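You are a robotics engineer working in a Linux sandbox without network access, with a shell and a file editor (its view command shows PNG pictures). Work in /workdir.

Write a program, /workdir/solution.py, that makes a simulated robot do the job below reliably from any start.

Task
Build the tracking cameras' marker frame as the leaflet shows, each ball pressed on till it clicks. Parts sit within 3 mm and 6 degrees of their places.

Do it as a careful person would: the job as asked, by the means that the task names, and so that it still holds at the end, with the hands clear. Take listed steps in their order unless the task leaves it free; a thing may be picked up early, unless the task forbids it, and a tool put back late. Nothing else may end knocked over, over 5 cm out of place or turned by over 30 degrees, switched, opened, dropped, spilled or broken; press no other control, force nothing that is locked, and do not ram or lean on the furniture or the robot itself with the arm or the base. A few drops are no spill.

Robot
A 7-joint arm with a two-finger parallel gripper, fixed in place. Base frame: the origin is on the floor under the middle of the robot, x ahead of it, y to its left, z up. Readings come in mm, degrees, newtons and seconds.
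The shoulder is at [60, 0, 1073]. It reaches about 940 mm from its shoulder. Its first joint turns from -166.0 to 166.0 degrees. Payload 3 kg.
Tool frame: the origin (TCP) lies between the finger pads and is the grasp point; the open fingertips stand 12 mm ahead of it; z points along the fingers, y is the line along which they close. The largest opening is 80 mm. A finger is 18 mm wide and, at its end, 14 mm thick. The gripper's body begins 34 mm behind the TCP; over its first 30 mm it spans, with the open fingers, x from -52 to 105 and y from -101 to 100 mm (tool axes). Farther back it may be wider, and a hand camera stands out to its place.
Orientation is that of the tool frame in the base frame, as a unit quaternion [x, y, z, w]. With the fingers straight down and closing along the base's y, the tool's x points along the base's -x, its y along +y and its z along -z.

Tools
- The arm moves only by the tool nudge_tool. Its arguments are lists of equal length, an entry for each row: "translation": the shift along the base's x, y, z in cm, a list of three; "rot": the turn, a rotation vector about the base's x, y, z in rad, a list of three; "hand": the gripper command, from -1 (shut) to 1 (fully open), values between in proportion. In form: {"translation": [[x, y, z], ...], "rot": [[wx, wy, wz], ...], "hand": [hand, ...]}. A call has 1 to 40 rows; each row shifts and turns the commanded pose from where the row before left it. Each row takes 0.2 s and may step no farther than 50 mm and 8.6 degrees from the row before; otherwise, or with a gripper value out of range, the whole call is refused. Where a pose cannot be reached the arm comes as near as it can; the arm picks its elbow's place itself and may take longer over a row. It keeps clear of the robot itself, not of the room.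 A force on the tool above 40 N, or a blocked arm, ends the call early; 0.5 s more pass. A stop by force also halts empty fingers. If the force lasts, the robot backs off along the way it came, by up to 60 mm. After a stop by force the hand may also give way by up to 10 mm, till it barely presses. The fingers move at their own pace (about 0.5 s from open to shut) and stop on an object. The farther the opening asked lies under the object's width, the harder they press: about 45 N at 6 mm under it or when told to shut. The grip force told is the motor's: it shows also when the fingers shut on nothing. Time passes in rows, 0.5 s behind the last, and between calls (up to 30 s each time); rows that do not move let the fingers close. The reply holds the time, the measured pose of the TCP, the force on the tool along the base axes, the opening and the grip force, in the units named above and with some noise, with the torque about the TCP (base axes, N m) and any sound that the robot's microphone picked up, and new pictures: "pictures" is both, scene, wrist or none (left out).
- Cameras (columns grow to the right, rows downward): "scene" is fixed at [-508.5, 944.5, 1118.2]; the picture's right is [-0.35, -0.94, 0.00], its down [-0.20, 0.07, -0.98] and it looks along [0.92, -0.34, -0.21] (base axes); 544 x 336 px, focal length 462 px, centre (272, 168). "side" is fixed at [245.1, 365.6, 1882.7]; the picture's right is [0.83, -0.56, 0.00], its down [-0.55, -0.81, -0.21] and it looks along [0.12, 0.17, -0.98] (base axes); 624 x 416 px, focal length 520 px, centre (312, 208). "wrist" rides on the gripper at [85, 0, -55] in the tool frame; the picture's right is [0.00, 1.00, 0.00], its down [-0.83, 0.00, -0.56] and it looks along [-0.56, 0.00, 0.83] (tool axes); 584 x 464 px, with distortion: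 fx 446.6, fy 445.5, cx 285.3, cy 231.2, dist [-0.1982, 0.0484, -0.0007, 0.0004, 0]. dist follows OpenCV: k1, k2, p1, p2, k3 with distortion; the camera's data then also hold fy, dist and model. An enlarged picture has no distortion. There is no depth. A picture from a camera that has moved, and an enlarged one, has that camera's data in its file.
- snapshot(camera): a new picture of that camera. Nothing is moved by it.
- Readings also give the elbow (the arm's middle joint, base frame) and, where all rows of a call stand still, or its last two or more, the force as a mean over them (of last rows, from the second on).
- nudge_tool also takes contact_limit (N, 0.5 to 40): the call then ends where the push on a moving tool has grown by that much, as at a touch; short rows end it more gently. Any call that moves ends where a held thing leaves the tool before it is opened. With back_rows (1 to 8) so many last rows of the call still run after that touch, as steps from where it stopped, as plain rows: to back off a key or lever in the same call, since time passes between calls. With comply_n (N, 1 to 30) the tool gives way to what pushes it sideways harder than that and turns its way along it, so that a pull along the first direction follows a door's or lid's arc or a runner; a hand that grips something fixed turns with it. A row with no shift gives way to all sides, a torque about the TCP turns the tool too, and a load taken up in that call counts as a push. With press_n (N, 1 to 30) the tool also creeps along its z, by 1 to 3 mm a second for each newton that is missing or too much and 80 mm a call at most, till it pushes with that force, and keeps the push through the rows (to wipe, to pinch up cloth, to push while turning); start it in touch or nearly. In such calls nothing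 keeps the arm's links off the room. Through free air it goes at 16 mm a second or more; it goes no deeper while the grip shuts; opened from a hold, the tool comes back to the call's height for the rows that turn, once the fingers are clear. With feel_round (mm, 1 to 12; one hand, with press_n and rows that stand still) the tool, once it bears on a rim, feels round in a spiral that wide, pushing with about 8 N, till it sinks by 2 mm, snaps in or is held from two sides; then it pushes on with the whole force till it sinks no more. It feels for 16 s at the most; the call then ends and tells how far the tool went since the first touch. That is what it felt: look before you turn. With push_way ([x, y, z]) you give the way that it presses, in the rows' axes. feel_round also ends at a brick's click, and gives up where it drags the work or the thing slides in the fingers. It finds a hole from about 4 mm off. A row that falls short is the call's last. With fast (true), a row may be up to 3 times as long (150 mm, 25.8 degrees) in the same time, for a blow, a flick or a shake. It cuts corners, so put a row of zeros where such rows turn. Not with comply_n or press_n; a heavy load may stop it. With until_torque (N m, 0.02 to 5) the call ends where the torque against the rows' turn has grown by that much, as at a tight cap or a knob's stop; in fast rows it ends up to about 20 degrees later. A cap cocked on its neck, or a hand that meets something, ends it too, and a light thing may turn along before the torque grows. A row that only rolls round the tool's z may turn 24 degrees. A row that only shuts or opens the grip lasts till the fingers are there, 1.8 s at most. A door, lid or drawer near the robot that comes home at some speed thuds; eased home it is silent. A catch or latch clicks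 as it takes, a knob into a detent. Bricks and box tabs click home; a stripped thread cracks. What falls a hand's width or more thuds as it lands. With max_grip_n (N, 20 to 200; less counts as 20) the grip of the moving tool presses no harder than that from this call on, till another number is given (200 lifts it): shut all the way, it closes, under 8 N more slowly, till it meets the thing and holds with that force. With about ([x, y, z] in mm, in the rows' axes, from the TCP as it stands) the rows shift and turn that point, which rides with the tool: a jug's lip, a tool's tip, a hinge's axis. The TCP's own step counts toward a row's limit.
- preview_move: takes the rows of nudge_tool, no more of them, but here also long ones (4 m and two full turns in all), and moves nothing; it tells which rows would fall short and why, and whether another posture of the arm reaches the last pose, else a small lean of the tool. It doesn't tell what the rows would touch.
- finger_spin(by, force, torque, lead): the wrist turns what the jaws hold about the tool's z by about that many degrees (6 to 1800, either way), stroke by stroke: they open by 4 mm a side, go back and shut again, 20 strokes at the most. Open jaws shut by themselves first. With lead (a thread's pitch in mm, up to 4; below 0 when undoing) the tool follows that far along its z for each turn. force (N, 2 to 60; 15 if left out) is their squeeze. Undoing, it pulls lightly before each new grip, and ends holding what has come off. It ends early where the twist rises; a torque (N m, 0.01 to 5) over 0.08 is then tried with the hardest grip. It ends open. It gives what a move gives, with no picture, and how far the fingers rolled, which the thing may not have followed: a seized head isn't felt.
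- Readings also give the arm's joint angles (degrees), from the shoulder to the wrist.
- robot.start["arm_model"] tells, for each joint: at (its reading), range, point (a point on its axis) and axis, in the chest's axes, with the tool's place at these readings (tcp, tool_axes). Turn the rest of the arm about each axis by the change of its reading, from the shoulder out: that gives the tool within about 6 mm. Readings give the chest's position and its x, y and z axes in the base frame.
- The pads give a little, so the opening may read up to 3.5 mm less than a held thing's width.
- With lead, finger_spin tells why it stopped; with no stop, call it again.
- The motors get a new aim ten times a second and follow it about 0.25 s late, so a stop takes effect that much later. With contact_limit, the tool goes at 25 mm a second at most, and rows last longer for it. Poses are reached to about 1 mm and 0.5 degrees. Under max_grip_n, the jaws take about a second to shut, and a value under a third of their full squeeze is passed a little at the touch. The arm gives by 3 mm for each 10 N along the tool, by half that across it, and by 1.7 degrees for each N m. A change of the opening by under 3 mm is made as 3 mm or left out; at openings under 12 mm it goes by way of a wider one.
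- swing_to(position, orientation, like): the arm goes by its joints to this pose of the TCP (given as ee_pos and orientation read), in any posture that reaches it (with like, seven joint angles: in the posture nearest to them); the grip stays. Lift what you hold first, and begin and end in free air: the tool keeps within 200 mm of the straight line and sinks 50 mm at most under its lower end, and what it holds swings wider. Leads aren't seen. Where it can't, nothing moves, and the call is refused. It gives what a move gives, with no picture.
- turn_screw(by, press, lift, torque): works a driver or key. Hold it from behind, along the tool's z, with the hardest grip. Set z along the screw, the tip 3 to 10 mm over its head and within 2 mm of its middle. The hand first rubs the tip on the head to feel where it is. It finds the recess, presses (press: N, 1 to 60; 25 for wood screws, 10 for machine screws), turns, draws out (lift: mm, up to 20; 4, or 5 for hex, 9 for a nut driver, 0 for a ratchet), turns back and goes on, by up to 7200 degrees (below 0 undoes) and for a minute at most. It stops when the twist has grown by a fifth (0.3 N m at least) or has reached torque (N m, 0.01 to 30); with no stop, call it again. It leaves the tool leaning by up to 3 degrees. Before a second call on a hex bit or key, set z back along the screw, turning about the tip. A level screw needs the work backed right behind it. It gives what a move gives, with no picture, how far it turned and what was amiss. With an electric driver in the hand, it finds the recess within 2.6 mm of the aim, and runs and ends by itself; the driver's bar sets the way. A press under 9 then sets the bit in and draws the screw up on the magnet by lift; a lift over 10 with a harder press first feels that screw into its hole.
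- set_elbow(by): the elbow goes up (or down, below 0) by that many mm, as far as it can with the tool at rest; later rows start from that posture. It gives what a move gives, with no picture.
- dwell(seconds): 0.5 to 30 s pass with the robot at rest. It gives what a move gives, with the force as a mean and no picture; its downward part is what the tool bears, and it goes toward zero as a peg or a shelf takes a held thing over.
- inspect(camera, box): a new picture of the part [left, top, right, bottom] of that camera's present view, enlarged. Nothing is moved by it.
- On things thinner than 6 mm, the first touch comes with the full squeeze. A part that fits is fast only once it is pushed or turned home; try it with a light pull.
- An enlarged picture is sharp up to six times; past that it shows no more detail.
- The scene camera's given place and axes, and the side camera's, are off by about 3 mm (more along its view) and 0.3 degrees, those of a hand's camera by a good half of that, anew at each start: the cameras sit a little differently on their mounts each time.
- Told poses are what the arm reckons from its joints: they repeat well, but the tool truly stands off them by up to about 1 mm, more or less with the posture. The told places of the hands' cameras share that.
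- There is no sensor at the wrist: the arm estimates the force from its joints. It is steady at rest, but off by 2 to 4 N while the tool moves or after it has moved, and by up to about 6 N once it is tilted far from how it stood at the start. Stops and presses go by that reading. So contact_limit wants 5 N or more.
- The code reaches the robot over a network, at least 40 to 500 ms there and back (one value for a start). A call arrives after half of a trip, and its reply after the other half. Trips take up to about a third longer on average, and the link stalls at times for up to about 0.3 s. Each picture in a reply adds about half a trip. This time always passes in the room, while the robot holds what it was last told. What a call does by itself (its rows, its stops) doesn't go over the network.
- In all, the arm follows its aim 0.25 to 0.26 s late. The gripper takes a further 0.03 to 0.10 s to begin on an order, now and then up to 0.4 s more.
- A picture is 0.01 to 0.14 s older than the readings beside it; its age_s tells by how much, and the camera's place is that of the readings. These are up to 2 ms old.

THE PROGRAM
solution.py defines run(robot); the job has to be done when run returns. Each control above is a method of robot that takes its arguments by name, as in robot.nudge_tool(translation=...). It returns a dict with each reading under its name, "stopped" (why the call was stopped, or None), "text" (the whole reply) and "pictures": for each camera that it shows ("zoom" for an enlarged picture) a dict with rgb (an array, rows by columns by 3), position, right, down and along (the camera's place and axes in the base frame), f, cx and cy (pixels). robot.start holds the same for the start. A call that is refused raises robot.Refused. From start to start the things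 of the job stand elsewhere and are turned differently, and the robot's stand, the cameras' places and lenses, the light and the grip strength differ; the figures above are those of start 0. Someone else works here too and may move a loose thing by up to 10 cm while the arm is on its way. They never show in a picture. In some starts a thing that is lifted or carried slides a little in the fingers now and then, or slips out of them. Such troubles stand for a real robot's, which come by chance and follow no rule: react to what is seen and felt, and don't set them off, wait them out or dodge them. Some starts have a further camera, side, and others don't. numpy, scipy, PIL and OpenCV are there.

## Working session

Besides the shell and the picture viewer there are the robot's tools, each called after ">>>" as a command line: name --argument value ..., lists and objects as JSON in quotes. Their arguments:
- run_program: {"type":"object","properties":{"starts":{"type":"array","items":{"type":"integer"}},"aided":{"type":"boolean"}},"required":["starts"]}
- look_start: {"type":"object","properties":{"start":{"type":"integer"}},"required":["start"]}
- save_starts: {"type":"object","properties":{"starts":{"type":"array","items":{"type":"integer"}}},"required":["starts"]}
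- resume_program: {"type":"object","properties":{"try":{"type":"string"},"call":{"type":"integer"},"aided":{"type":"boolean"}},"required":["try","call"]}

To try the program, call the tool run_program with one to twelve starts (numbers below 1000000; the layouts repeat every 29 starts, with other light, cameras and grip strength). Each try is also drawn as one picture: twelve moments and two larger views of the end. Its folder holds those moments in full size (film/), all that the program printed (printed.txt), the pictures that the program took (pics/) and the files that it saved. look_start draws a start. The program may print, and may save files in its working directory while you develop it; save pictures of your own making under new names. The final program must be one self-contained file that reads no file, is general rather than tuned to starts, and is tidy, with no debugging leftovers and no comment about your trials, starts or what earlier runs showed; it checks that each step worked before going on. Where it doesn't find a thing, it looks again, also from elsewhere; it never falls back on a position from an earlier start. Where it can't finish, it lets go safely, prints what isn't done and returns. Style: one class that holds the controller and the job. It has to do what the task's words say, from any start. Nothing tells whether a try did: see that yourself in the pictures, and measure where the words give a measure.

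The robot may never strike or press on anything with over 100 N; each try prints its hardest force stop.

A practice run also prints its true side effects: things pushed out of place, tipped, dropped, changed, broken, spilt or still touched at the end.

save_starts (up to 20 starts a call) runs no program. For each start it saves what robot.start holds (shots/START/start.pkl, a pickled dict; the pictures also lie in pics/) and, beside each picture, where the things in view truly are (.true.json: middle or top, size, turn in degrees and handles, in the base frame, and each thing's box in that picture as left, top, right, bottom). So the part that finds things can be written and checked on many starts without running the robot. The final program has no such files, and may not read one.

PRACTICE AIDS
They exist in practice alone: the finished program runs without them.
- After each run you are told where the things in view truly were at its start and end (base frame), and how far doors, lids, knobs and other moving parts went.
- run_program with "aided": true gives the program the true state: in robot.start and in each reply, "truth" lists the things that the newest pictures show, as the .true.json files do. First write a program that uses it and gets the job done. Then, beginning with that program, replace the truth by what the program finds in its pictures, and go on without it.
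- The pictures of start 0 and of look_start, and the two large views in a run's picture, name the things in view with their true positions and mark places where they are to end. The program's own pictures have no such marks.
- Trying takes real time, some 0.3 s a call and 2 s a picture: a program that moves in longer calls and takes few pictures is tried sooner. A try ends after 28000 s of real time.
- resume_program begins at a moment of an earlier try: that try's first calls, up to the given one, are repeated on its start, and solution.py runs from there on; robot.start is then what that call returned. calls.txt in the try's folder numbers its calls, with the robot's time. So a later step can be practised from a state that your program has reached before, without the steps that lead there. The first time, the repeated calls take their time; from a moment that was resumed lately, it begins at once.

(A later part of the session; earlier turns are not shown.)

View /workdir/tmp/a.png

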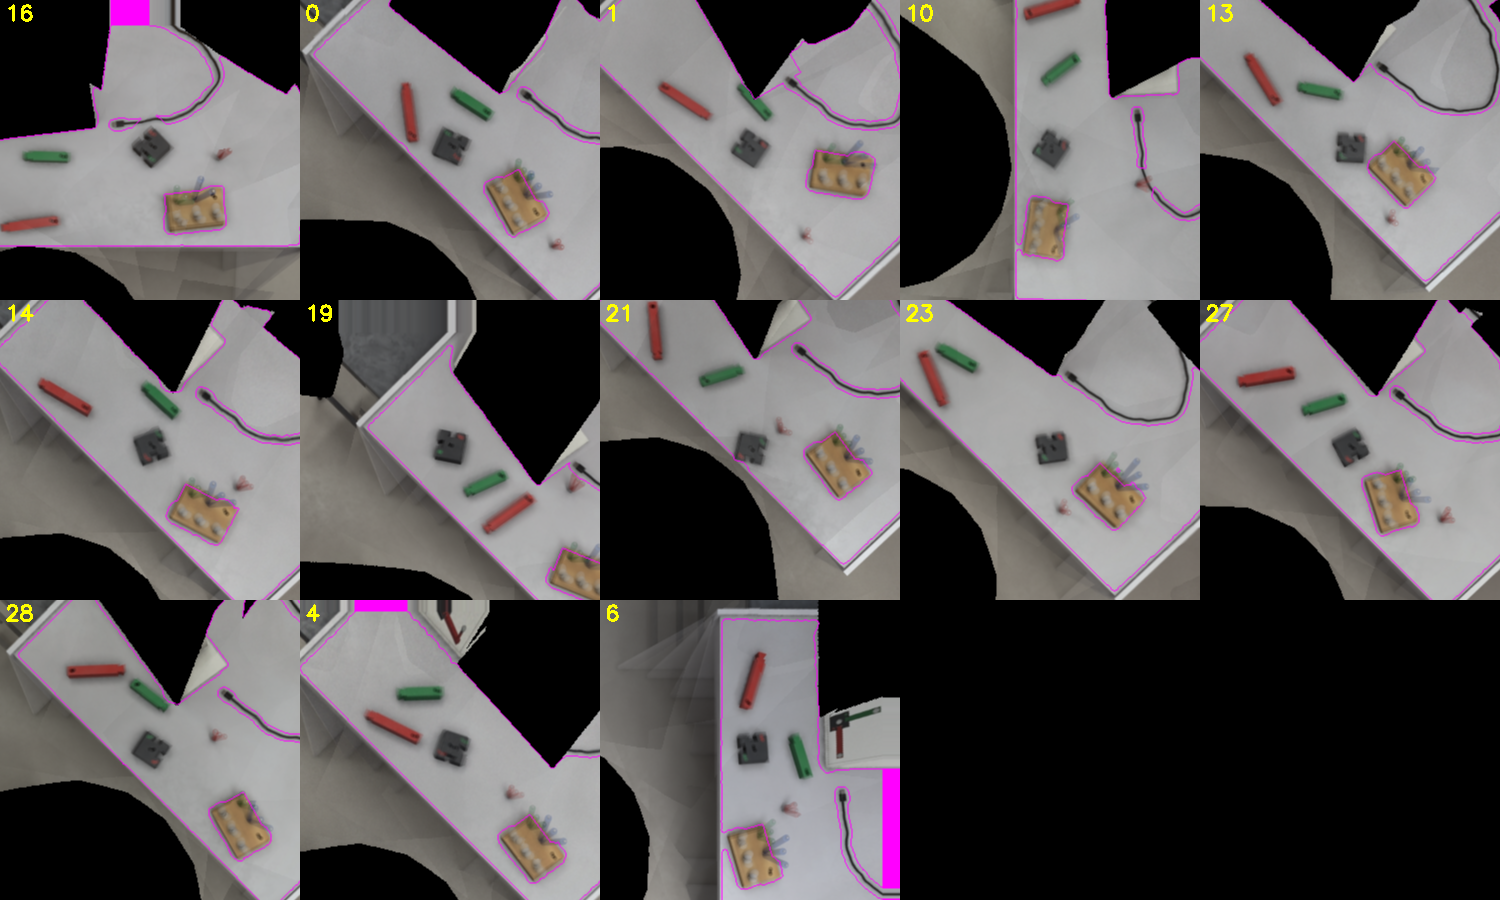

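```bash
cd /workdir; ls; ls src dev runs tmp | head -120; cat src/a_head.py
```

```text
dev
mont.py
ov.py
pics
plan.py
runs
shots
solution.py
src
start0
tmp
dev:
e1.py
e2.py
e3.py
e4.py
e5.py
e6.py
e7.py
k1.py
lib0.py
lib1.py
m1.py
off.py
pio.py
t1.py
t2.py
t3.py
t4.py

runs:
003_start2
004_start28
005_start24
006_start8
007_start1
008_start1
009_start1
010_start6
012_start16
013_start0
013_start1
013_start10
013_start13
013_start14
013_start19
013_start21
013_start23
013_start27
013_start28
013_start4
013_start6

src:
a_head.py
b_vision.py
c_survey.py
d_kin.py

tmp:
a.png
b.png
c.png
worlds.pkl
"""Builds the tracking cameras' marker frame as its leaflet shows.

Lengths are in mm, angles in degrees; poses are 4 x 4 matrices in the base frame.
A part's origin lies on its underside: in the middle, or for an arm at the tip of
its dovetail, with x running to its hole.
"""
from collections import namedtuple

import cv2
import numpy as np
from scipy.spatial import ConvexHull
from scipy.spatial.transform import Rotation

UP = np.array([0.0, 0.0, 1.0])
FLAT = np.array([1.0, 1.0, 0.0])

Piece = namedtuple("Piece", "points planes tone")
View = namedtuple("View", "image valid camera focal centre")


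def unit(v):
    return v / np.linalg.norm(v, axis=-1, keepdims=True)


def dot(a, b):
    return (a * b).sum(-1, keepdims=True)


def wrap(angle):
    return (angle + 180.0) % 360.0 - 180.0


def heading(angle):
    a = np.radians(angle)
    return np.stack([np.cos(a), np.sin(a), 0.0 * a], -1)


def make_pose(position=(0, 0, 0), turn=(0, 0, 0)):
    """A pose from a position and a rotation vector."""
    pose = np.eye(4)
    pose[:3, :3] = cv2.Rodrigues(np.radians(np.array(turn, float)))[0]
    pose[:3, 3] = position
    return pose


def level(position, yaw=0.0):
    return make_pose(position, (0, 0, yaw))


def hand_pose(position, yaw, tilt=0.0):
    """Fingers down, the camera towards yaw and raised by tilt."""
    return level(position, yaw) @ make_pose(turn=(180, 0, 0)) @ make_pose(turn=(0, tilt, 0))


def shifted(pose, shift):
    return make_pose(shift) @ pose


def place(pose, points):
    return np.asarray(points, float) @ pose[:3, :3].T + pose[:3, 3]


def yaw_of(pose):
    return np.degrees(np.arctan2(pose[1, 0], pose[0, 0]))


def turn_between(a, b):
    return Rotation.from_matrix(b[:3, :3] @ a[:3, :3].T).as_rotvec(degrees=True)


def lattice(*axes):
    return np.stack(np.meshgrid(*axes, indexing="ij"), -1).reshape(-1, len(axes)).astype(float)


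def solid(points, tone=None):
    planes = np.unique(ConvexHull(points).equations.round(4), axis=0)
    return Piece(np.asarray(points, float), planes, tone)


def ring(radius, height, x=0.0, y=0.0):
    return radius * heading(np.arange(0, 360, 7.5)) + [x, y, height]


def turned(profile, tone=None):
    return solid(np.vstack([ring(radius, height) for radius, height in profile]), tone)


def bar(sections, height, tone, bevel=0.3):
    """A bevelled bar along x, from its sections (x, half width) at both ends."""
    (x0, w0), (x1, w1) = sections
    return solid([(x, side * w, z)
                  for z, cut in ((0, bevel), (bevel, 0), (height - bevel, 0), (height, bevel))
                  for x, w in ((x0 + cut, w0 - cut), (x1 - cut, w1 - cut))
                  for side in (-1, 1)], tone)


def mark(radius, x, y, height, tone):
    return Piece(ring(radius, height, x, y), None, tone)


THICKNESS = 20.0
HOLDER_HEIGHT = 22.0
SPIGOT = 16.0
STUD = 6.0
BALL_CENTRE = 17.5
ARM_LENGTH = {"red arm": 166.0, "green arm": 126.0}
POST_LENGTH = {"blue post": 117.0, "green post": 87.0, "red post": 62.0}
BALLS = ("first ball", "second ball", "third ball")
HOLE_FROM_END = 14.0


def arm_model(name):
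    length, tone = ARM_LENGTH[name], name.split()[0]
    return [bar([(0, 12.0), (17, 6.7)], THICKNESS, tone), bar([(17, 13), (length, 13)], THICKNESS, tone),
            mark(6.4, length - HOLE_FROM_END, 0, THICKNESS, "not " + tone)]


def post_model(name):
    top = POST_LENGTH[name] - STUD
    return [turned([(8.5, SPIGOT), (8.5, top - 1), (7.5, top)], name.split()[0]),
            turned([(6, 0), (6, SPIGOT)]), turned([(3, top), (3, top + STUD)])]


def ball_model():
    profile = [(12.5 * np.cos(a), BALL_CENTRE + 12.5 * np.sin(a)) for a in np.radians(np.arange(-85, 90, 10))]
    return [turned(profile, "grey"), turned([(7.5, 0), (7.5, 7.5)], "dark")]


MODELS = {
    "block": [bar([(-40, 40), (40, 40)], THICKNESS, "dark"), mark(6.4, 0, 0, THICKNESS, "hole"),
              mark(6, 28, -25, THICKNESS, "red"), mark(6, -25, 28, THICKNESS, "green")],
    "holder": [bar([(-80, 55), (80, 55)], HOLDER_HEIGHT, "wood"), mark(6.4, 55, 30, HOLDER_HEIGHT, "hole")],
    "leaflet": [solid(lattice((-210, 210), (0, 310), (-3, 0)))],
    **{name: arm_model(name) for name in ARM_LENGTH},
    **{name: post_model(name) for name in POST_LENGTH},
    **{name: ball_model() for name in BALLS},
}

# Weights of R, G and B that come out higher on a piece than around it.
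TONES = {"red": (1, -0.5, -0.5), "green": (-0.5, 1, -0.5), "blue": (-0.5, -0.5, 1),
         "wood": (1, 0, -1), "dark": (-0.25, -0.25, -0.25), "hole": (-0.33, -0.33, -0.33)}
TONES.update({"not " + tone: tuple(-w for w in weights) for tone, weights in TONES.items()})

FINGER = np.vstack([lattice((-9.5, 9.5), (0, 14), (-9, 12)), lattice((-11, 11), (16, 27), (-34, -26))])

BOUNDS = {name: np.array([f(np.vstack([piece.points for piece in pieces]), 0) for f in (np.min, np.max)])
          for name, pieces in MODELS.items()}


def middle_of(name, pose):
    return place(pose, BOUNDS[name].mean(0))


def corners_of(name, pose):
    return place(pose, lattice(*BOUNDS[name].T))
```

```bash
cd /workdir; cat src/b_vision.py
```

```text
def project(view, points, camera=None):
    """The pixels and depths of points."""
    camera = view.camera if camera is None else camera
    local = (points - camera[:3, 3]) @ camera[:3, :3]
    depth = np.maximum(local[..., 2], 1.0)
    return local[..., :2] / depth[..., None] * view.focal + view.centre, depth


def sample(image, pixels):
    pixels = pixels.astype(np.float32)
    return cv2.remap(image, pixels[..., 0], pixels[..., 1], cv2.INTER_LINEAR)


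def entry(piece, pose, eye, points, margin):
    """How far beyond each point its line of sight enters the piece; inf where it misses."""
    inverse = np.linalg.inv(pose)
    eye, points = place(inverse, eye), place(inverse, points)
    rate = unit(points - eye) @ piece.planes[:, :3].T
    crossing = (margin - piece.planes[:, 3] - points @ piece.planes[:, :3].T) / np.where(rate == 0, 1e-9, rate)
    enter = np.where(rate < 0, crossing, -np.inf).max(1)
    leave = np.where(rate >= 0, crossing, np.inf).min(1)
    return np.where(enter < leave, enter, np.inf)


def outline(view, piece, pose):
    """Evenly spaced points of a piece's silhouette, with their outward normals in the picture."""
    pixels, depth = project(view, place(pose, piece.points))
    if depth.min() < 20:
        return np.zeros((0, 3)), np.zeros((0, 2))
    hull = cv2.convexHull(pixels.astype(np.float32), returnPoints=False).ravel()
    hull = np.append(hull, hull[0])
    sides = np.diff(pixels[hull], axis=0)
    lengths = np.linalg.norm(sides, axis=1) + 1e-9
    ends = np.cumsum(lengths)
    stops = np.arange(0.5, ends[-1], max(2.5, 1.2 * view.focal / depth.mean()))
    side = np.searchsorted(ends, stops)
    back = ((ends[side] - stops) / lengths[side])[:, None]
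    points = piece.points[hull[side]] * back + piece.points[hull[side + 1]] * (1 - back)
    normals = sides[side, ::-1] * [1, -1] / lengths[side, None]
    return points, normals * np.sign(dot(normals, pixels[hull[side]] - pixels.mean(0)))


def contours(view, name, pose, others):
    """The edges of a part that a view should show: (tone, points in the part, normals)."""
    eye = view.camera[:3, 3]
    found = []
    for piece in MODELS[name]:
        if piece.tone is None or (piece.planes is None and pose[:3, 2] @ unit(eye - pose[:3, 3]) < 0.3):
            continue
        points, normals = outline(view, piece, pose)
        if not len(points):
            continue
        spots = place(pose, points)
        keep = sample(view.valid, project(view, spots)[0][None])[0] > 0.99
        if not keep.any():
            continue
        for other, other_pose in {**others, name: pose}.items():
            if np.linalg.norm(middle_of(other, other_pose) - spots.mean(0)) > 260:
                continue
            for cover in MODELS[other]:
                if cover.planes is None or cover is piece or (other == name and piece.planes is None):
                    continue
                beyond = entry(cover, other_pose, eye, spots, 0.8)
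                keep &= np.isinf(beyond) if cover.tone == piece.tone != "dark" else beyond > -3
        if keep.any():
            found.append((piece.tone, points[keep], normals[keep]))
    return found


def contrast(tone, step):
    """How well a colour step from outside to inside suits a tone; any step suits grey."""
    return np.linalg.norm(step, axis=-1) / 2 if tone == "grey" else step @ np.array(TONES[tone])


def find_edges(view, tone, spots, normals, reach):
    """The strongest fall of a tone along each normal: its offset in pixels and its height."""
    pixels, depth = project(view, spots)
    span = int(np.clip(reach * view.focal / depth.mean(), 2.5, 40) * 2)
    steps = np.arange(-span - 3, span + 4) / 2
    lines = pixels[:, None] + steps[None, :, None] * normals[:, None]
    across = normals[:, None, ::-1] * [1, -1]
    profile = sum(sample(view.image, lines + k * across) for k in (-1.5, 0, 1.5)) / 3
    fall = contrast(tone, profile[:, :-4] - profile[:, 4:])
    best = np.argmax(fall[:, 1:-1], axis=1) + 1
    before, peak, after = (fall[np.arange(len(fall)), best + k] for k in (-1, 0, 1))
    fine = np.clip((after - before) / (2 * np.maximum(2 * peak - before - after, 1e-6)), -0.5, 0.5)
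    return steps[best + 2] + fine / 2, np.where(peak >= np.maximum(before, after), peak, 0.0)


def search(name, pose, views, others, reach, turn):
    """The level shift and turn of a part that lays its outline best on the pictures' edges."""
    step = reach / 7
    moves = lattice(np.arange(-7, 8) * step, np.arange(-7, 8) * step, np.linspace(-turn, turn, 7 if turn else 1))
    middle = middle_of(name, pose)
    score = -1e-3 * np.linalg.norm(moves, axis=1)
    for view in views:
        scale = view.focal / project(view, middle)[1]
        blur = max(0.6 * step * scale, 0.7)
        image = cv2.GaussianBlur(view.image, (0, 0), blur)
        for tone, points, normals in contours(view, name, pose, others):
            spots = place(pose, points)
            swing = np.cross(UP, spots - middle) * np.radians(moves[:, 2])[:, None, None]
            pixels = project(view, spots + swing + (moves * FLAT)[:, None])[0]
            fall = contrast(tone, sample(image, pixels - blur * normals) - sample(image, pixels + blur * normals))
            score += (np.tanh(fall / 0.12) * sample(view.valid, pixels)).sum(1)
    move = moves[np.argmax(score)]
    return level(middle + move * FLAT, move[2]) @ shifted(pose, -middle)


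def fit(name, pose, views, others, slack, reach=2.0, pivot=(0, 0, 0), camera_slack=(0,) * 6):
    """Fits a part's outline to the edges in the views.

    slack tells how far the pose may be off along and about its own axes, camera_slack the
    same for the camera's mount. Gives the pose, the share of the outline that the pictures
    bear out, and the correction of the mount.
    """
    spread = np.array([*slack, *camera_slack], float)
    free = np.flatnonzero(spread)
    to_pivot, from_pivot = make_pose(pivot), make_pose(-np.array(pivot, float))

    def state(x):
        x = x * spread
        return pose @ to_pivot @ make_pose(x[:3], x[3:6]) @ from_pivot, make_pose(x[6:9], x[9:])

    def misses(x):
        part, mount = state(x)
        return np.concatenate([(dot(project(view, place(part, points), view.camera @ mount)[0], normals)[:, 0]
                                - seen) * size for view, points, normals, seen, size in matches])

    x = np.zeros(12)
    for span in (reach, 0.6 * reach, 1.0, 0.7):
        part, mount = state(x)
        matches, heights, grain = [], [], []
        for view in views:
            moved = view._replace(camera=view.camera @ mount)
            for tone, points, normals in contours(moved, name, part, others):
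                pixels, depth = project(moved, place(part, points))
                offset, height = find_edges(moved, tone, place(part, points), normals, span)
                matches.append((view, points, normals, dot(pixels, normals)[:, 0] + offset, depth / view.focal))
                heights.append(height)
                grain.append(np.maximum(0.5 * depth / view.focal, 0.15))
        if sum(map(len, heights)) < 8:
            return pose, 0.0, np.eye(4)
        heights, grain = np.concatenate(heights), np.concatenate(grain)
        trust = np.clip((heights - 0.02) / 0.06, 0, 1)
        for width in np.array([1.0, 0.5, 0.3, 0.2, 0.2]) * span:
            miss = misses(x)
            weight = trust / (1 + (miss / np.maximum(width, grain)) ** 2) ** 2 / (2 * grain) ** 2
            slopes = np.stack([(misses(x + 1e-3 * np.eye(12)[k]) - miss) / 1e-3 for k in free], 1)
            x[free] -= np.linalg.solve(slopes.T * weight @ slopes + np.eye(len(free)),
                                       slopes.T @ (weight * miss) + x[free])
    part, mount = state(x)
    return part, float(np.mean((np.abs(misses(x)) < 2.5 * grain) & (heights > 0.03))), mount


def undistorted(picture):
    """A picture as a pinhole camera would take it: image, valid pixels, focal length, centre."""
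    image = picture["rgb"].astype(np.float32)
    valid = np.zeros(image.shape[:2], np.float32)
    valid[3:-3, 3:-3] = 1
    focal, centre = picture["f"], np.array([picture["cx"], picture["cy"]])
    if "dist" in picture:
        lens = np.array([[focal, 0, centre[0]], [0, picture["fy"], centre[1]], [0, 0, 1]])
        centre = centre + [40, 25]
        pinhole = np.array([[focal, 0, centre[0]], [0, focal, centre[1]], [0, 0, 1]])
        size = (image.shape[1] + 80, image.shape[0] + 50)
        maps = cv2.initUndistortRectifyMap(lens, np.array(picture["dist"], float), None, pinhole, size, cv2.CV_32FC1)
        image = cv2.remap(image, *maps, cv2.INTER_CUBIC, borderMode=cv2.BORDER_REPLICATE)
        valid = cv2.remap(valid, *maps, cv2.INTER_NEAREST)
    return image, valid, focal, centre


def without(view, points, margin):
    """The view with the hull of some points, and a margin round it, left out."""
    pixels, depth = project(view, points)
    hull = cv2.convexHull(np.clip(pixels, -8000, 8000).astype(np.int32))
    valid = cv2.fillConvexPoly(view.valid.copy(), hull, 0)
    width = int(np.clip(2 * margin * view.focal / np.median(depth), 1, 200))
    return view._replace(valid=cv2.polylines(valid, [hull], True, 0, width))


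def camera_pose(picture):
    pose = make_pose(picture["position"])
    axes = np.column_stack([picture["right"], picture["down"], picture["along"]])
    pose[:3, :3] = Rotation.from_matrix(axes).as_matrix()
    return pose


def table_colour(pictures):
    pixels = np.vstack([picture["rgb"][:330:4, ::4].reshape(-1, 3) for picture in pictures]).astype(np.float32)
    return np.median(pixels[pixels.sum(1) >= np.percentile(pixels.sum(1), 70)], 0)


def make_view(picture, tool, opening, white, mount):
    """A wrist picture, balanced so that the table is white, with the fingers left out."""
    image, valid, focal, centre = undistorted(picture)
    view = View(cv2.GaussianBlur(image / white, (0, 0), 0.6), valid, camera_pose(picture) @ mount, focal, centre)
    for side in (1, -1):
        view = without(view, place(tool, (FINGER + [0, opening / 2, 0]) * [1, side, 1]), 2.5)
    return view
```

```bash
cd /workdir; cat src/c_survey.py; cat src/d_kin.py
```

```text
CELL = 3.0
CLASSES = ("red", "green", "blue", "wood", "dark")

Chart = namedtuple("Chart", "origin cells")


def classify(view):
    """How red, green, blue, wooden and dark each pixel is, from 0 to 1."""
    red, green, blue = cv2.split(view.image)
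    top = np.maximum(view.image.max(2), 0.15)
    return np.clip(np.dstack([
        (red - green - 1.2 * np.maximum(green - blue, 0)) / top * 5 - 0.3,
        (green - np.maximum(red, blue)) / top * 7 - 0.3,
        (blue - np.maximum(red, green)) / top * 6 - 0.5,
        np.minimum(red - green, green - blue) / top * 8 - 0.6,
        (0.8 - top) * 4 - 3 * (top - view.image.min(2)) / top]), 0, 1)


def from_above(view, image, origin, shape, height, cell=CELL):
    """An image laid out on a level grid, and where the view holds it."""
    x, y = np.meshgrid(*(origin[k] + cell * np.arange(shape[1 - k], dtype=np.float32) for k in (0, 1)))
    pixels = project(view, np.dstack([x, y, np.full_like(x, height)]))[0]
    return sample(image, pixels), sample(view.valid, pixels) > 0.99


def covered_area(views, height, cell=CELL):
    """Origin and shape of a grid that holds what the views look at."""
    spots = []
    for view in views:
        eye, along = view.camera[:3, 3], view.camera[:3, 2]
        distance = (height - eye[2]) / along[2]
        spots += [(eye + along * distance)[:2] + side * 0.62 * distance for side in (-1, 1)]
    origin = np.min(spots, 0)
    return origin, tuple(((np.max(spots, 0) - origin) / cell).astype(int)[::-1])


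def find_table_height(views):
    """The height at which the coloured parts fall together in neighbouring views."""
    colours = [classify(view)[..., :4].sum(2) for view in views]
    details = [cv2.GaussianBlur(c, (0, 0), 2.5) - cv2.GaussianBlur(c, (0, 0), 8) for c in colours]
    heights = np.arange(560.0, 980.0, 6.0)
    agreement = np.zeros(len(heights))
    for k in range(len(views) - 1):
        area = covered_area(views[k:k + 1], heights.mean(), 6.0)
        for n, height in enumerate(heights):
            (a, seen_a), (b, seen_b) = (from_above(views[i], details[i], *area, height, 6.0) for i in (k, k + 1))
            agreement[n] += (a * b)[seen_a & seen_b].sum()
    best = int(np.clip(np.argmax(agreement), 1, len(heights) - 2))
    curve = np.polyfit(heights[best - 1:best + 2], agreement[best - 1:best + 2], 2)
    return -curve[1] / (2 * curve[0]) - THICKNESS


def triangulate(views):
    """Points of print and texture that neighbouring views share."""
    sift, matcher = cv2.SIFT_create(contrastThreshold=0.025), cv2.BFMatcher()
    features = [sift.detectAndCompute(np.clip(view.image.mean(2) * 190, 0, 255).astype(np.uint8),
                                      view.valid.astype(np.uint8)) for view in views]
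    found = [np.zeros((0, 3))]
    for k in range(len(views) - 1):
        (keys_a, codes_a), (keys_b, codes_b) = features[k:k + 2]
        if min(len(keys_a), len(keys_b)) < 2:
            continue
        pairs = np.array([[keys_a[m.queryIdx].pt, keys_b[m.trainIdx].pt] for m, second in
                          matcher.knnMatch(codes_a, codes_b, k=2) if m.distance < 0.85 * second.distance])
        if not len(pairs):
            continue
        eyes = [view.camera[:3, 3] for view in views[k:k + 2]]
        rays = [unit(np.column_stack([(pairs[:, i] - view.centre) / view.focal, np.ones(len(pairs))]))
                @ view.camera[:3, :3].T for i, view in enumerate(views[k:k + 2])]
        normal = np.cross(*rays)
        lengths = dot(np.cross(eyes[1] - eyes[0], rays[1]), normal) / dot(normal, normal)
        meet = (np.abs(unit(normal) @ (eyes[1] - eyes[0])) < 3.0) & (lengths[:, 0] > 150)
        found.append((eyes[0] + rays[0] * lengths)[meet])
    return np.vstack(found)


def find_leaflet(views, table):
    """The leaflet's pose, from the leaning plane that most raised points lie in, or None."""
    points = triangulate(views)
    points = points[(points[:, 2] > table + 32) & (points[:, 2] < table + 290)]
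    if len(points) < 15:
        return None
    a, b, c = points[np.random.default_rng(0).integers(len(points), size=(3, 1500))]
    normals = unit(np.cross(b - a, c - a) + 1e-6)
    near = np.abs(normals @ points.T - dot(normals, a)) < 6
    near[(np.abs(normals[:, 2]) > 0.7) | (np.abs(normals[:, 2]) < 0.3)] = False
    points = points[near[np.argmax(near.sum(1))]]
    if len(points) < 15:
        return None
    apart = np.linalg.norm(points[:, None] - points, axis=2)
    points = points[(apart < 45).sum(1) >= min(4, (apart < 45).sum(1).max())]
    middle = points.mean(0)
    normal = np.linalg.svd(points - middle, full_matrices=False)[2][2]
    normal *= np.sign(normal[2])
    along = unit(np.cross(UP, normal))
    rise = np.cross(normal, along)
    foot = middle + rise * (table - middle[2]) / rise[2]
    spread = (points - foot) @ along
    width = np.ptp(BOUNDS["leaflet"][:, 0])
    first = spread[np.argmax([np.sum((spread >= s) & (spread < s + width)) for s in spread])]
    ends = np.array([first - 15, spread[spread < first + width].max() + 15])
    seen = sum(sample(view.valid, project(view, foot + 120 * rise + np.outer(ends, along))[0][None])[0] for view in views)
    share = 0.5 if seen.min() >= 1.5 or np.ptp(ends) > width - 30 else float(seen[0] < seen[1])
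    pose = make_pose(foot + along * (ends.mean() + (0.5 - share) * (width - np.ptp(ends))))
    pose[:3, :3] = np.column_stack([along, rise, normal])
    return pose


def stamp(mask, origin, points, value=1):
    """Fills the ground plan of some points into a grid."""
    hull = cv2.convexHull(((points[:, :2] - origin) / CELL * 8).astype(np.int32))
    return cv2.fillConvexPoly(mask, hull, value, shift=3)


def grown(mask, distance):
    return cv2.distanceTransform((mask == 0).astype(np.uint8), cv2.DIST_L2, 5) * CELL <= distance


def guesses(name, rest, views, classes, count=3):
    """Likely poses of a part that lies as in the pose rest, from its colours seen from above."""
    pieces = [piece for piece in MODELS[name] if piece.tone in CLASSES]
    tones = {piece.tone for piece in pieces}
    body = place(rest, pieces[0].points)
    standing = np.ptp(body[:, 2]) > 30
    height = body[:, 2].mean() if standing else body[:, 2].max()
    origin, shape = covered_area(views, height)
    layers = [from_above(view, image, origin, shape, height) for view, image in zip(views, classes)]
    mosaic = sum(image * seen[..., None] for image, seen in layers) / (sum(seen for _, seen in layers)[..., None] + 0.1)
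    mosaic = mosaic.astype(np.float32)
    middle = middle_of(name, rest) * FLAT
    half = int(np.linalg.norm((corners_of(name, rest) - middle)[:, :2], axis=1).max() / CELL) + 7
    best, best_yaw = np.full(shape, -9.0), np.zeros(shape)
    for yaw in np.arange(0, 1 if standing else 360 if len(tones) > 1 else 180, 7.5):
        pose = level((0, 0, 0), yaw) @ shifted(rest, -middle)
        score = np.zeros(shape)
        for tone in tones:
            inside = np.zeros((2 * half + 1,) * 2, np.uint8)
            for piece in pieces:
                if piece.tone == tone:
                    stamp(inside, -half * CELL, place(pose, piece.points))
            around = grown(inside, 16) & ~grown(inside, 5)
            kernel = inside / inside.sum() - around / around.sum()
            score += cv2.filter2D(mosaic[..., CLASSES.index(tone)], -1, kernel) / len(tones)
        best_yaw[score > best] = yaw
        best = np.maximum(best, score)
    poses = []
    for _ in range(count):
        row, column = np.unravel_index(np.argmax(best), shape)
        if best[row, column] < 0.15:
            break
        spot = [*(origin + CELL * np.array([column, row])), 0]
        poses += [level(spot, best_yaw[row, column] + flip) @ shifted(rest, -middle)
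                  for flip in ((0,) if standing else (0, 180))]
        cv2.circle(best, (int(column), int(row)), int(30 / CELL), -9.0, -1)
    return poses


def find_ground(views, table, parts):
    """The bare table and what loose parts cover of it, as a chart of the distance to its border."""
    origin, shape = covered_area(views, table)
    roughness = np.full(shape, np.inf)
    for view in views:
        smooth = np.log(cv2.GaussianBlur(view.image, (0, 0), 1.2) + 0.1)
        slope = np.hypot(*(cv2.Sobel(smooth, -1, k, 1 - k) / 8 for k in (0, 1))).max(2)
        slope, seen = from_above(view, cv2.dilate(slope, np.ones((5, 5))), origin, shape, table)
        roughness = np.minimum(roughness, np.where(seen, slope, np.inf))
    taken, fixed = np.zeros((2, *shape), np.uint8)
    for name, pose in parts.items():
        stamp(fixed if name in ("holder", "leaflet") else taken, origin, corners_of(name, pose))
    labels = cv2.connectedComponents((~grown(roughness > 0.022, 8)).astype(np.uint8))[1]
    votes = np.bincount(labels[grown(taken, 70)], minlength=2)
    ground = grown(labels == np.argmax(votes[1:]) + 1, 9)
    hidden = ~grown(~grown(ground | grown(taken, 4), 35), 35) & grown(taken, 45)
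    free = (ground | hidden) & (fixed == 0)
    return Chart(origin, cv2.distanceTransform(free.astype(np.uint8), cv2.DIST_L2, 5) * CELL)


def lookup(chart, points):
    index = np.rint((points[..., :2] - chart.origin) / CELL).astype(int)
    inside = ((index >= 0) & (index < chart.cells.shape[::-1])).all(-1)
    return np.where(inside, chart.cells[index[..., 1] * inside, index[..., 0] * inside], 0.0)


UPPER_ARM, FOREARM, ELBOW_OFFSET, WRIST_OFFSET, HAND_LENGTH = 316.0, 384.0, 82.5, 88.0, 207.0
JOINT_LOW = np.array([-100.0, -94.0, -150.0, 30.0, -150.0, 12.0, -198.0])
JOINT_HIGH = np.array([100.0, 94.0, 150.0, 165.0, 150.0, 165.0, 108.0])
SWIVELS = np.array([0.0, -20.0, 20.0, -38.0, 38.0, -55.0, 55.0])


def joint_angles(tools, shoulder, swivels):
    """The joint angles for each tool pose and each swivel of the elbow, and the reach to spare."""
    def angle(a, b, axis):
        return np.arctan2(dot(np.cross(a, b), axis), dot(a, b))

    upper, lower = np.hypot(UPPER_ARM, ELBOW_OFFSET), np.hypot(FOREARM, ELBOW_OFFSET)
    crank = np.arctan2(ELBOW_OFFSET, [UPPER_ARM, FOREARM])
    swivels = np.radians(swivels)[:, None]
    x, z = tools[:, None, :3, 0], tools[:, None, :3, 2]
    flange = tools[:, None, :3, 3] - HAND_LENGTH * z - shoulder
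    offset = unit(flange * FLAT - dot(flange * FLAT, z) * z)
    for _ in range(10):
        wrist = flange - WRIST_OFFSET * offset
        span = np.sqrt(dot(wrist, wrist))
        out = wrist / span
        lift = unit(UP - out[..., 2:] * out)
        lift = lift * np.cos(swivels) + np.cross(out, lift) * np.sin(swivels)
        bend = np.arccos(np.clip((span ** 2 - upper ** 2 - lower ** 2) / (2 * upper * lower), -1, 1))
        rise = np.arctan2(lower * np.sin(bend), upper + lower * np.cos(bend)) + crank[0]
        elbow = bend + crank.sum()
        forearm = out * np.cos(rise - elbow) + lift * np.sin(rise - elbow)
        wanted = unit(forearm - dot(forearm, z) * z)
        settled = np.linalg.norm(wanted - offset, axis=-1) < 0.03
        offset = unit(offset + wanted + 1e-9)
    arm, hinge = out * np.cos(rise) + lift * np.sin(rise), np.cross(lift, out)
    ahead = np.where(dot(arm * FLAT, out) < 0, -1.0, 1.0)
    base = np.arctan2(ahead * arm[..., 1:2], ahead * arm[..., :1])
    joints = np.degrees(np.concatenate([
        base, ahead * np.arccos(arm[..., 2:]), angle(heading(np.degrees(base[..., 0]) + 90), hinge, arm), elbow,
        angle(hinge, np.cross(forearm, z), forearm), np.arccos(dot(forearm, z)), angle(-offset, x, z)], -1))
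    joints[..., 6] = wrap(joints[..., 6] + 45) - 45
    return joints, np.where(settled, upper + lower - span[..., 0], -1.0)


def postures(tools, shoulder, swivels=SWIVELS):
    """The easiest posture for each tool pose, and its strain: inf where there is none."""
    joints, spare = joint_angles(np.reshape(tools, (-1, 4, 4)), shoulder, swivels)
    room = np.minimum(joints - JOINT_LOW, JOINT_HIGH - joints)
    strain = ((swivels / 45) ** 2 + (np.maximum(1 - room[..., 5:] / 20, 0) ** 2).sum(-1)
              + 1.5 * np.maximum(1 - spare / 45, 0) ** 2)
    strain = np.where((room.min(-1) > 0) & (spare > 5), strain, np.inf)
    return joints[np.arange(len(joints)), strain.argmin(1)], strain.min(1)


def tool_poses(joints, model, chest):
    """The tool's poses for rows of joint angles."""
    poses = np.tile(make_pose(chest), (len(joints), 1, 1))
    for axis, point, turns in zip(model["axis"], np.array(model["point"]), (joints - model["at"]).T):
        link = np.tile(np.eye(4), (len(joints), 1, 1))
        link[:, :3, :3] = Rotation.from_rotvec(np.outer(turns, unit(np.array(axis))), degrees=True).as_matrix()
        link[:, :3, 3] = point - link[:, :3, :3] @ point
        poses = poses @ link
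    tool = make_pose(model["tcp"])
    tool[:3, :3] = Rotation.from_matrix(np.transpose(model["tool_axes"])).as_matrix()
    return poses @ tool


def between(a, b, spacing=15.0):
    """Poses along the straight way from a to b."""
    shift, turn = b[:3, 3] - a[:3, 3], turn_between(a, b)
    count = int(max(np.linalg.norm(shift), 2 * np.linalg.norm(turn)) / spacing) + 2
    return np.array([make_pose(a[:3, 3] + t * shift, t * turn) @ shifted(a, -a[:3, 3]) for t in np.linspace(0, 1, count)])


def hand_boxes(opening):
    """Boxes round the fingers, the gripper, its camera and the wrist, in the tool frame."""
    half = opening / 2
    return np.array([
        [(-9.5, half, -9), (9.5, half + 14.5, 12)], [(-9.5, -half - 14.5, -9), (9.5, -half, 12)],
        [(-11, half + 2, -34), (11, half + 27, -9)], [(-11, -half - 27, -34), (11, -half - 2, -9)],
        [(-34, -102, -110), (34, 102, -34)], [(-53, -65, -70), (-34, 65, -34)], [(34, -26, -110), (108, 26, -34)],
        [(-80, -70, -260), (70, 70, -66)]])


def cloud(name):
    """Points on and in a part, for telling what touches it."""
    spacing = 20 if name == "leaflet" else 11
    return lattice(*(np.linspace(low, high, int((high - low) / spacing) + 2) for low, high in BOUNDS[name].T))


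CLOUDS = {name: cloud(name) for name in MODELS}


def gaps(frames, boxes, points):
    """For each frame, the distance from its boxes to the nearest of the points."""
    nearest = np.full(len(frames), np.inf)
    middle = points.mean(0)
    reach = np.linalg.norm(np.abs(boxes).max(1), axis=1).max() + np.linalg.norm(points - middle, axis=1).max() + 40
    close = np.flatnonzero(np.linalg.norm(frames[:, :3, 3] - middle, axis=1) < reach)
    for rows in np.array_split(close, len(close) // 300 + 1):
        local = ((points - frames[rows, None, :3, 3]) @ frames[rows, :3, :3]).astype(np.float32)
        for low, high in boxes.astype(np.float32):
            outside = np.maximum(np.maximum(low - local, local - high), 0)
            nearest[rows] = np.minimum(nearest[rows], np.einsum("npk,npk->np", outside, outside).min(1, initial=np.inf))
    return np.sqrt(nearest)


def lowest(frames, boxes):
    """For each frame, the height of the lowest corner of its boxes."""
    corners = np.vstack([lattice(*box.T) for box in boxes])
    return (frames[:, 2, :3] @ corners.T).min(1) + frames[:, 2, 3]
```

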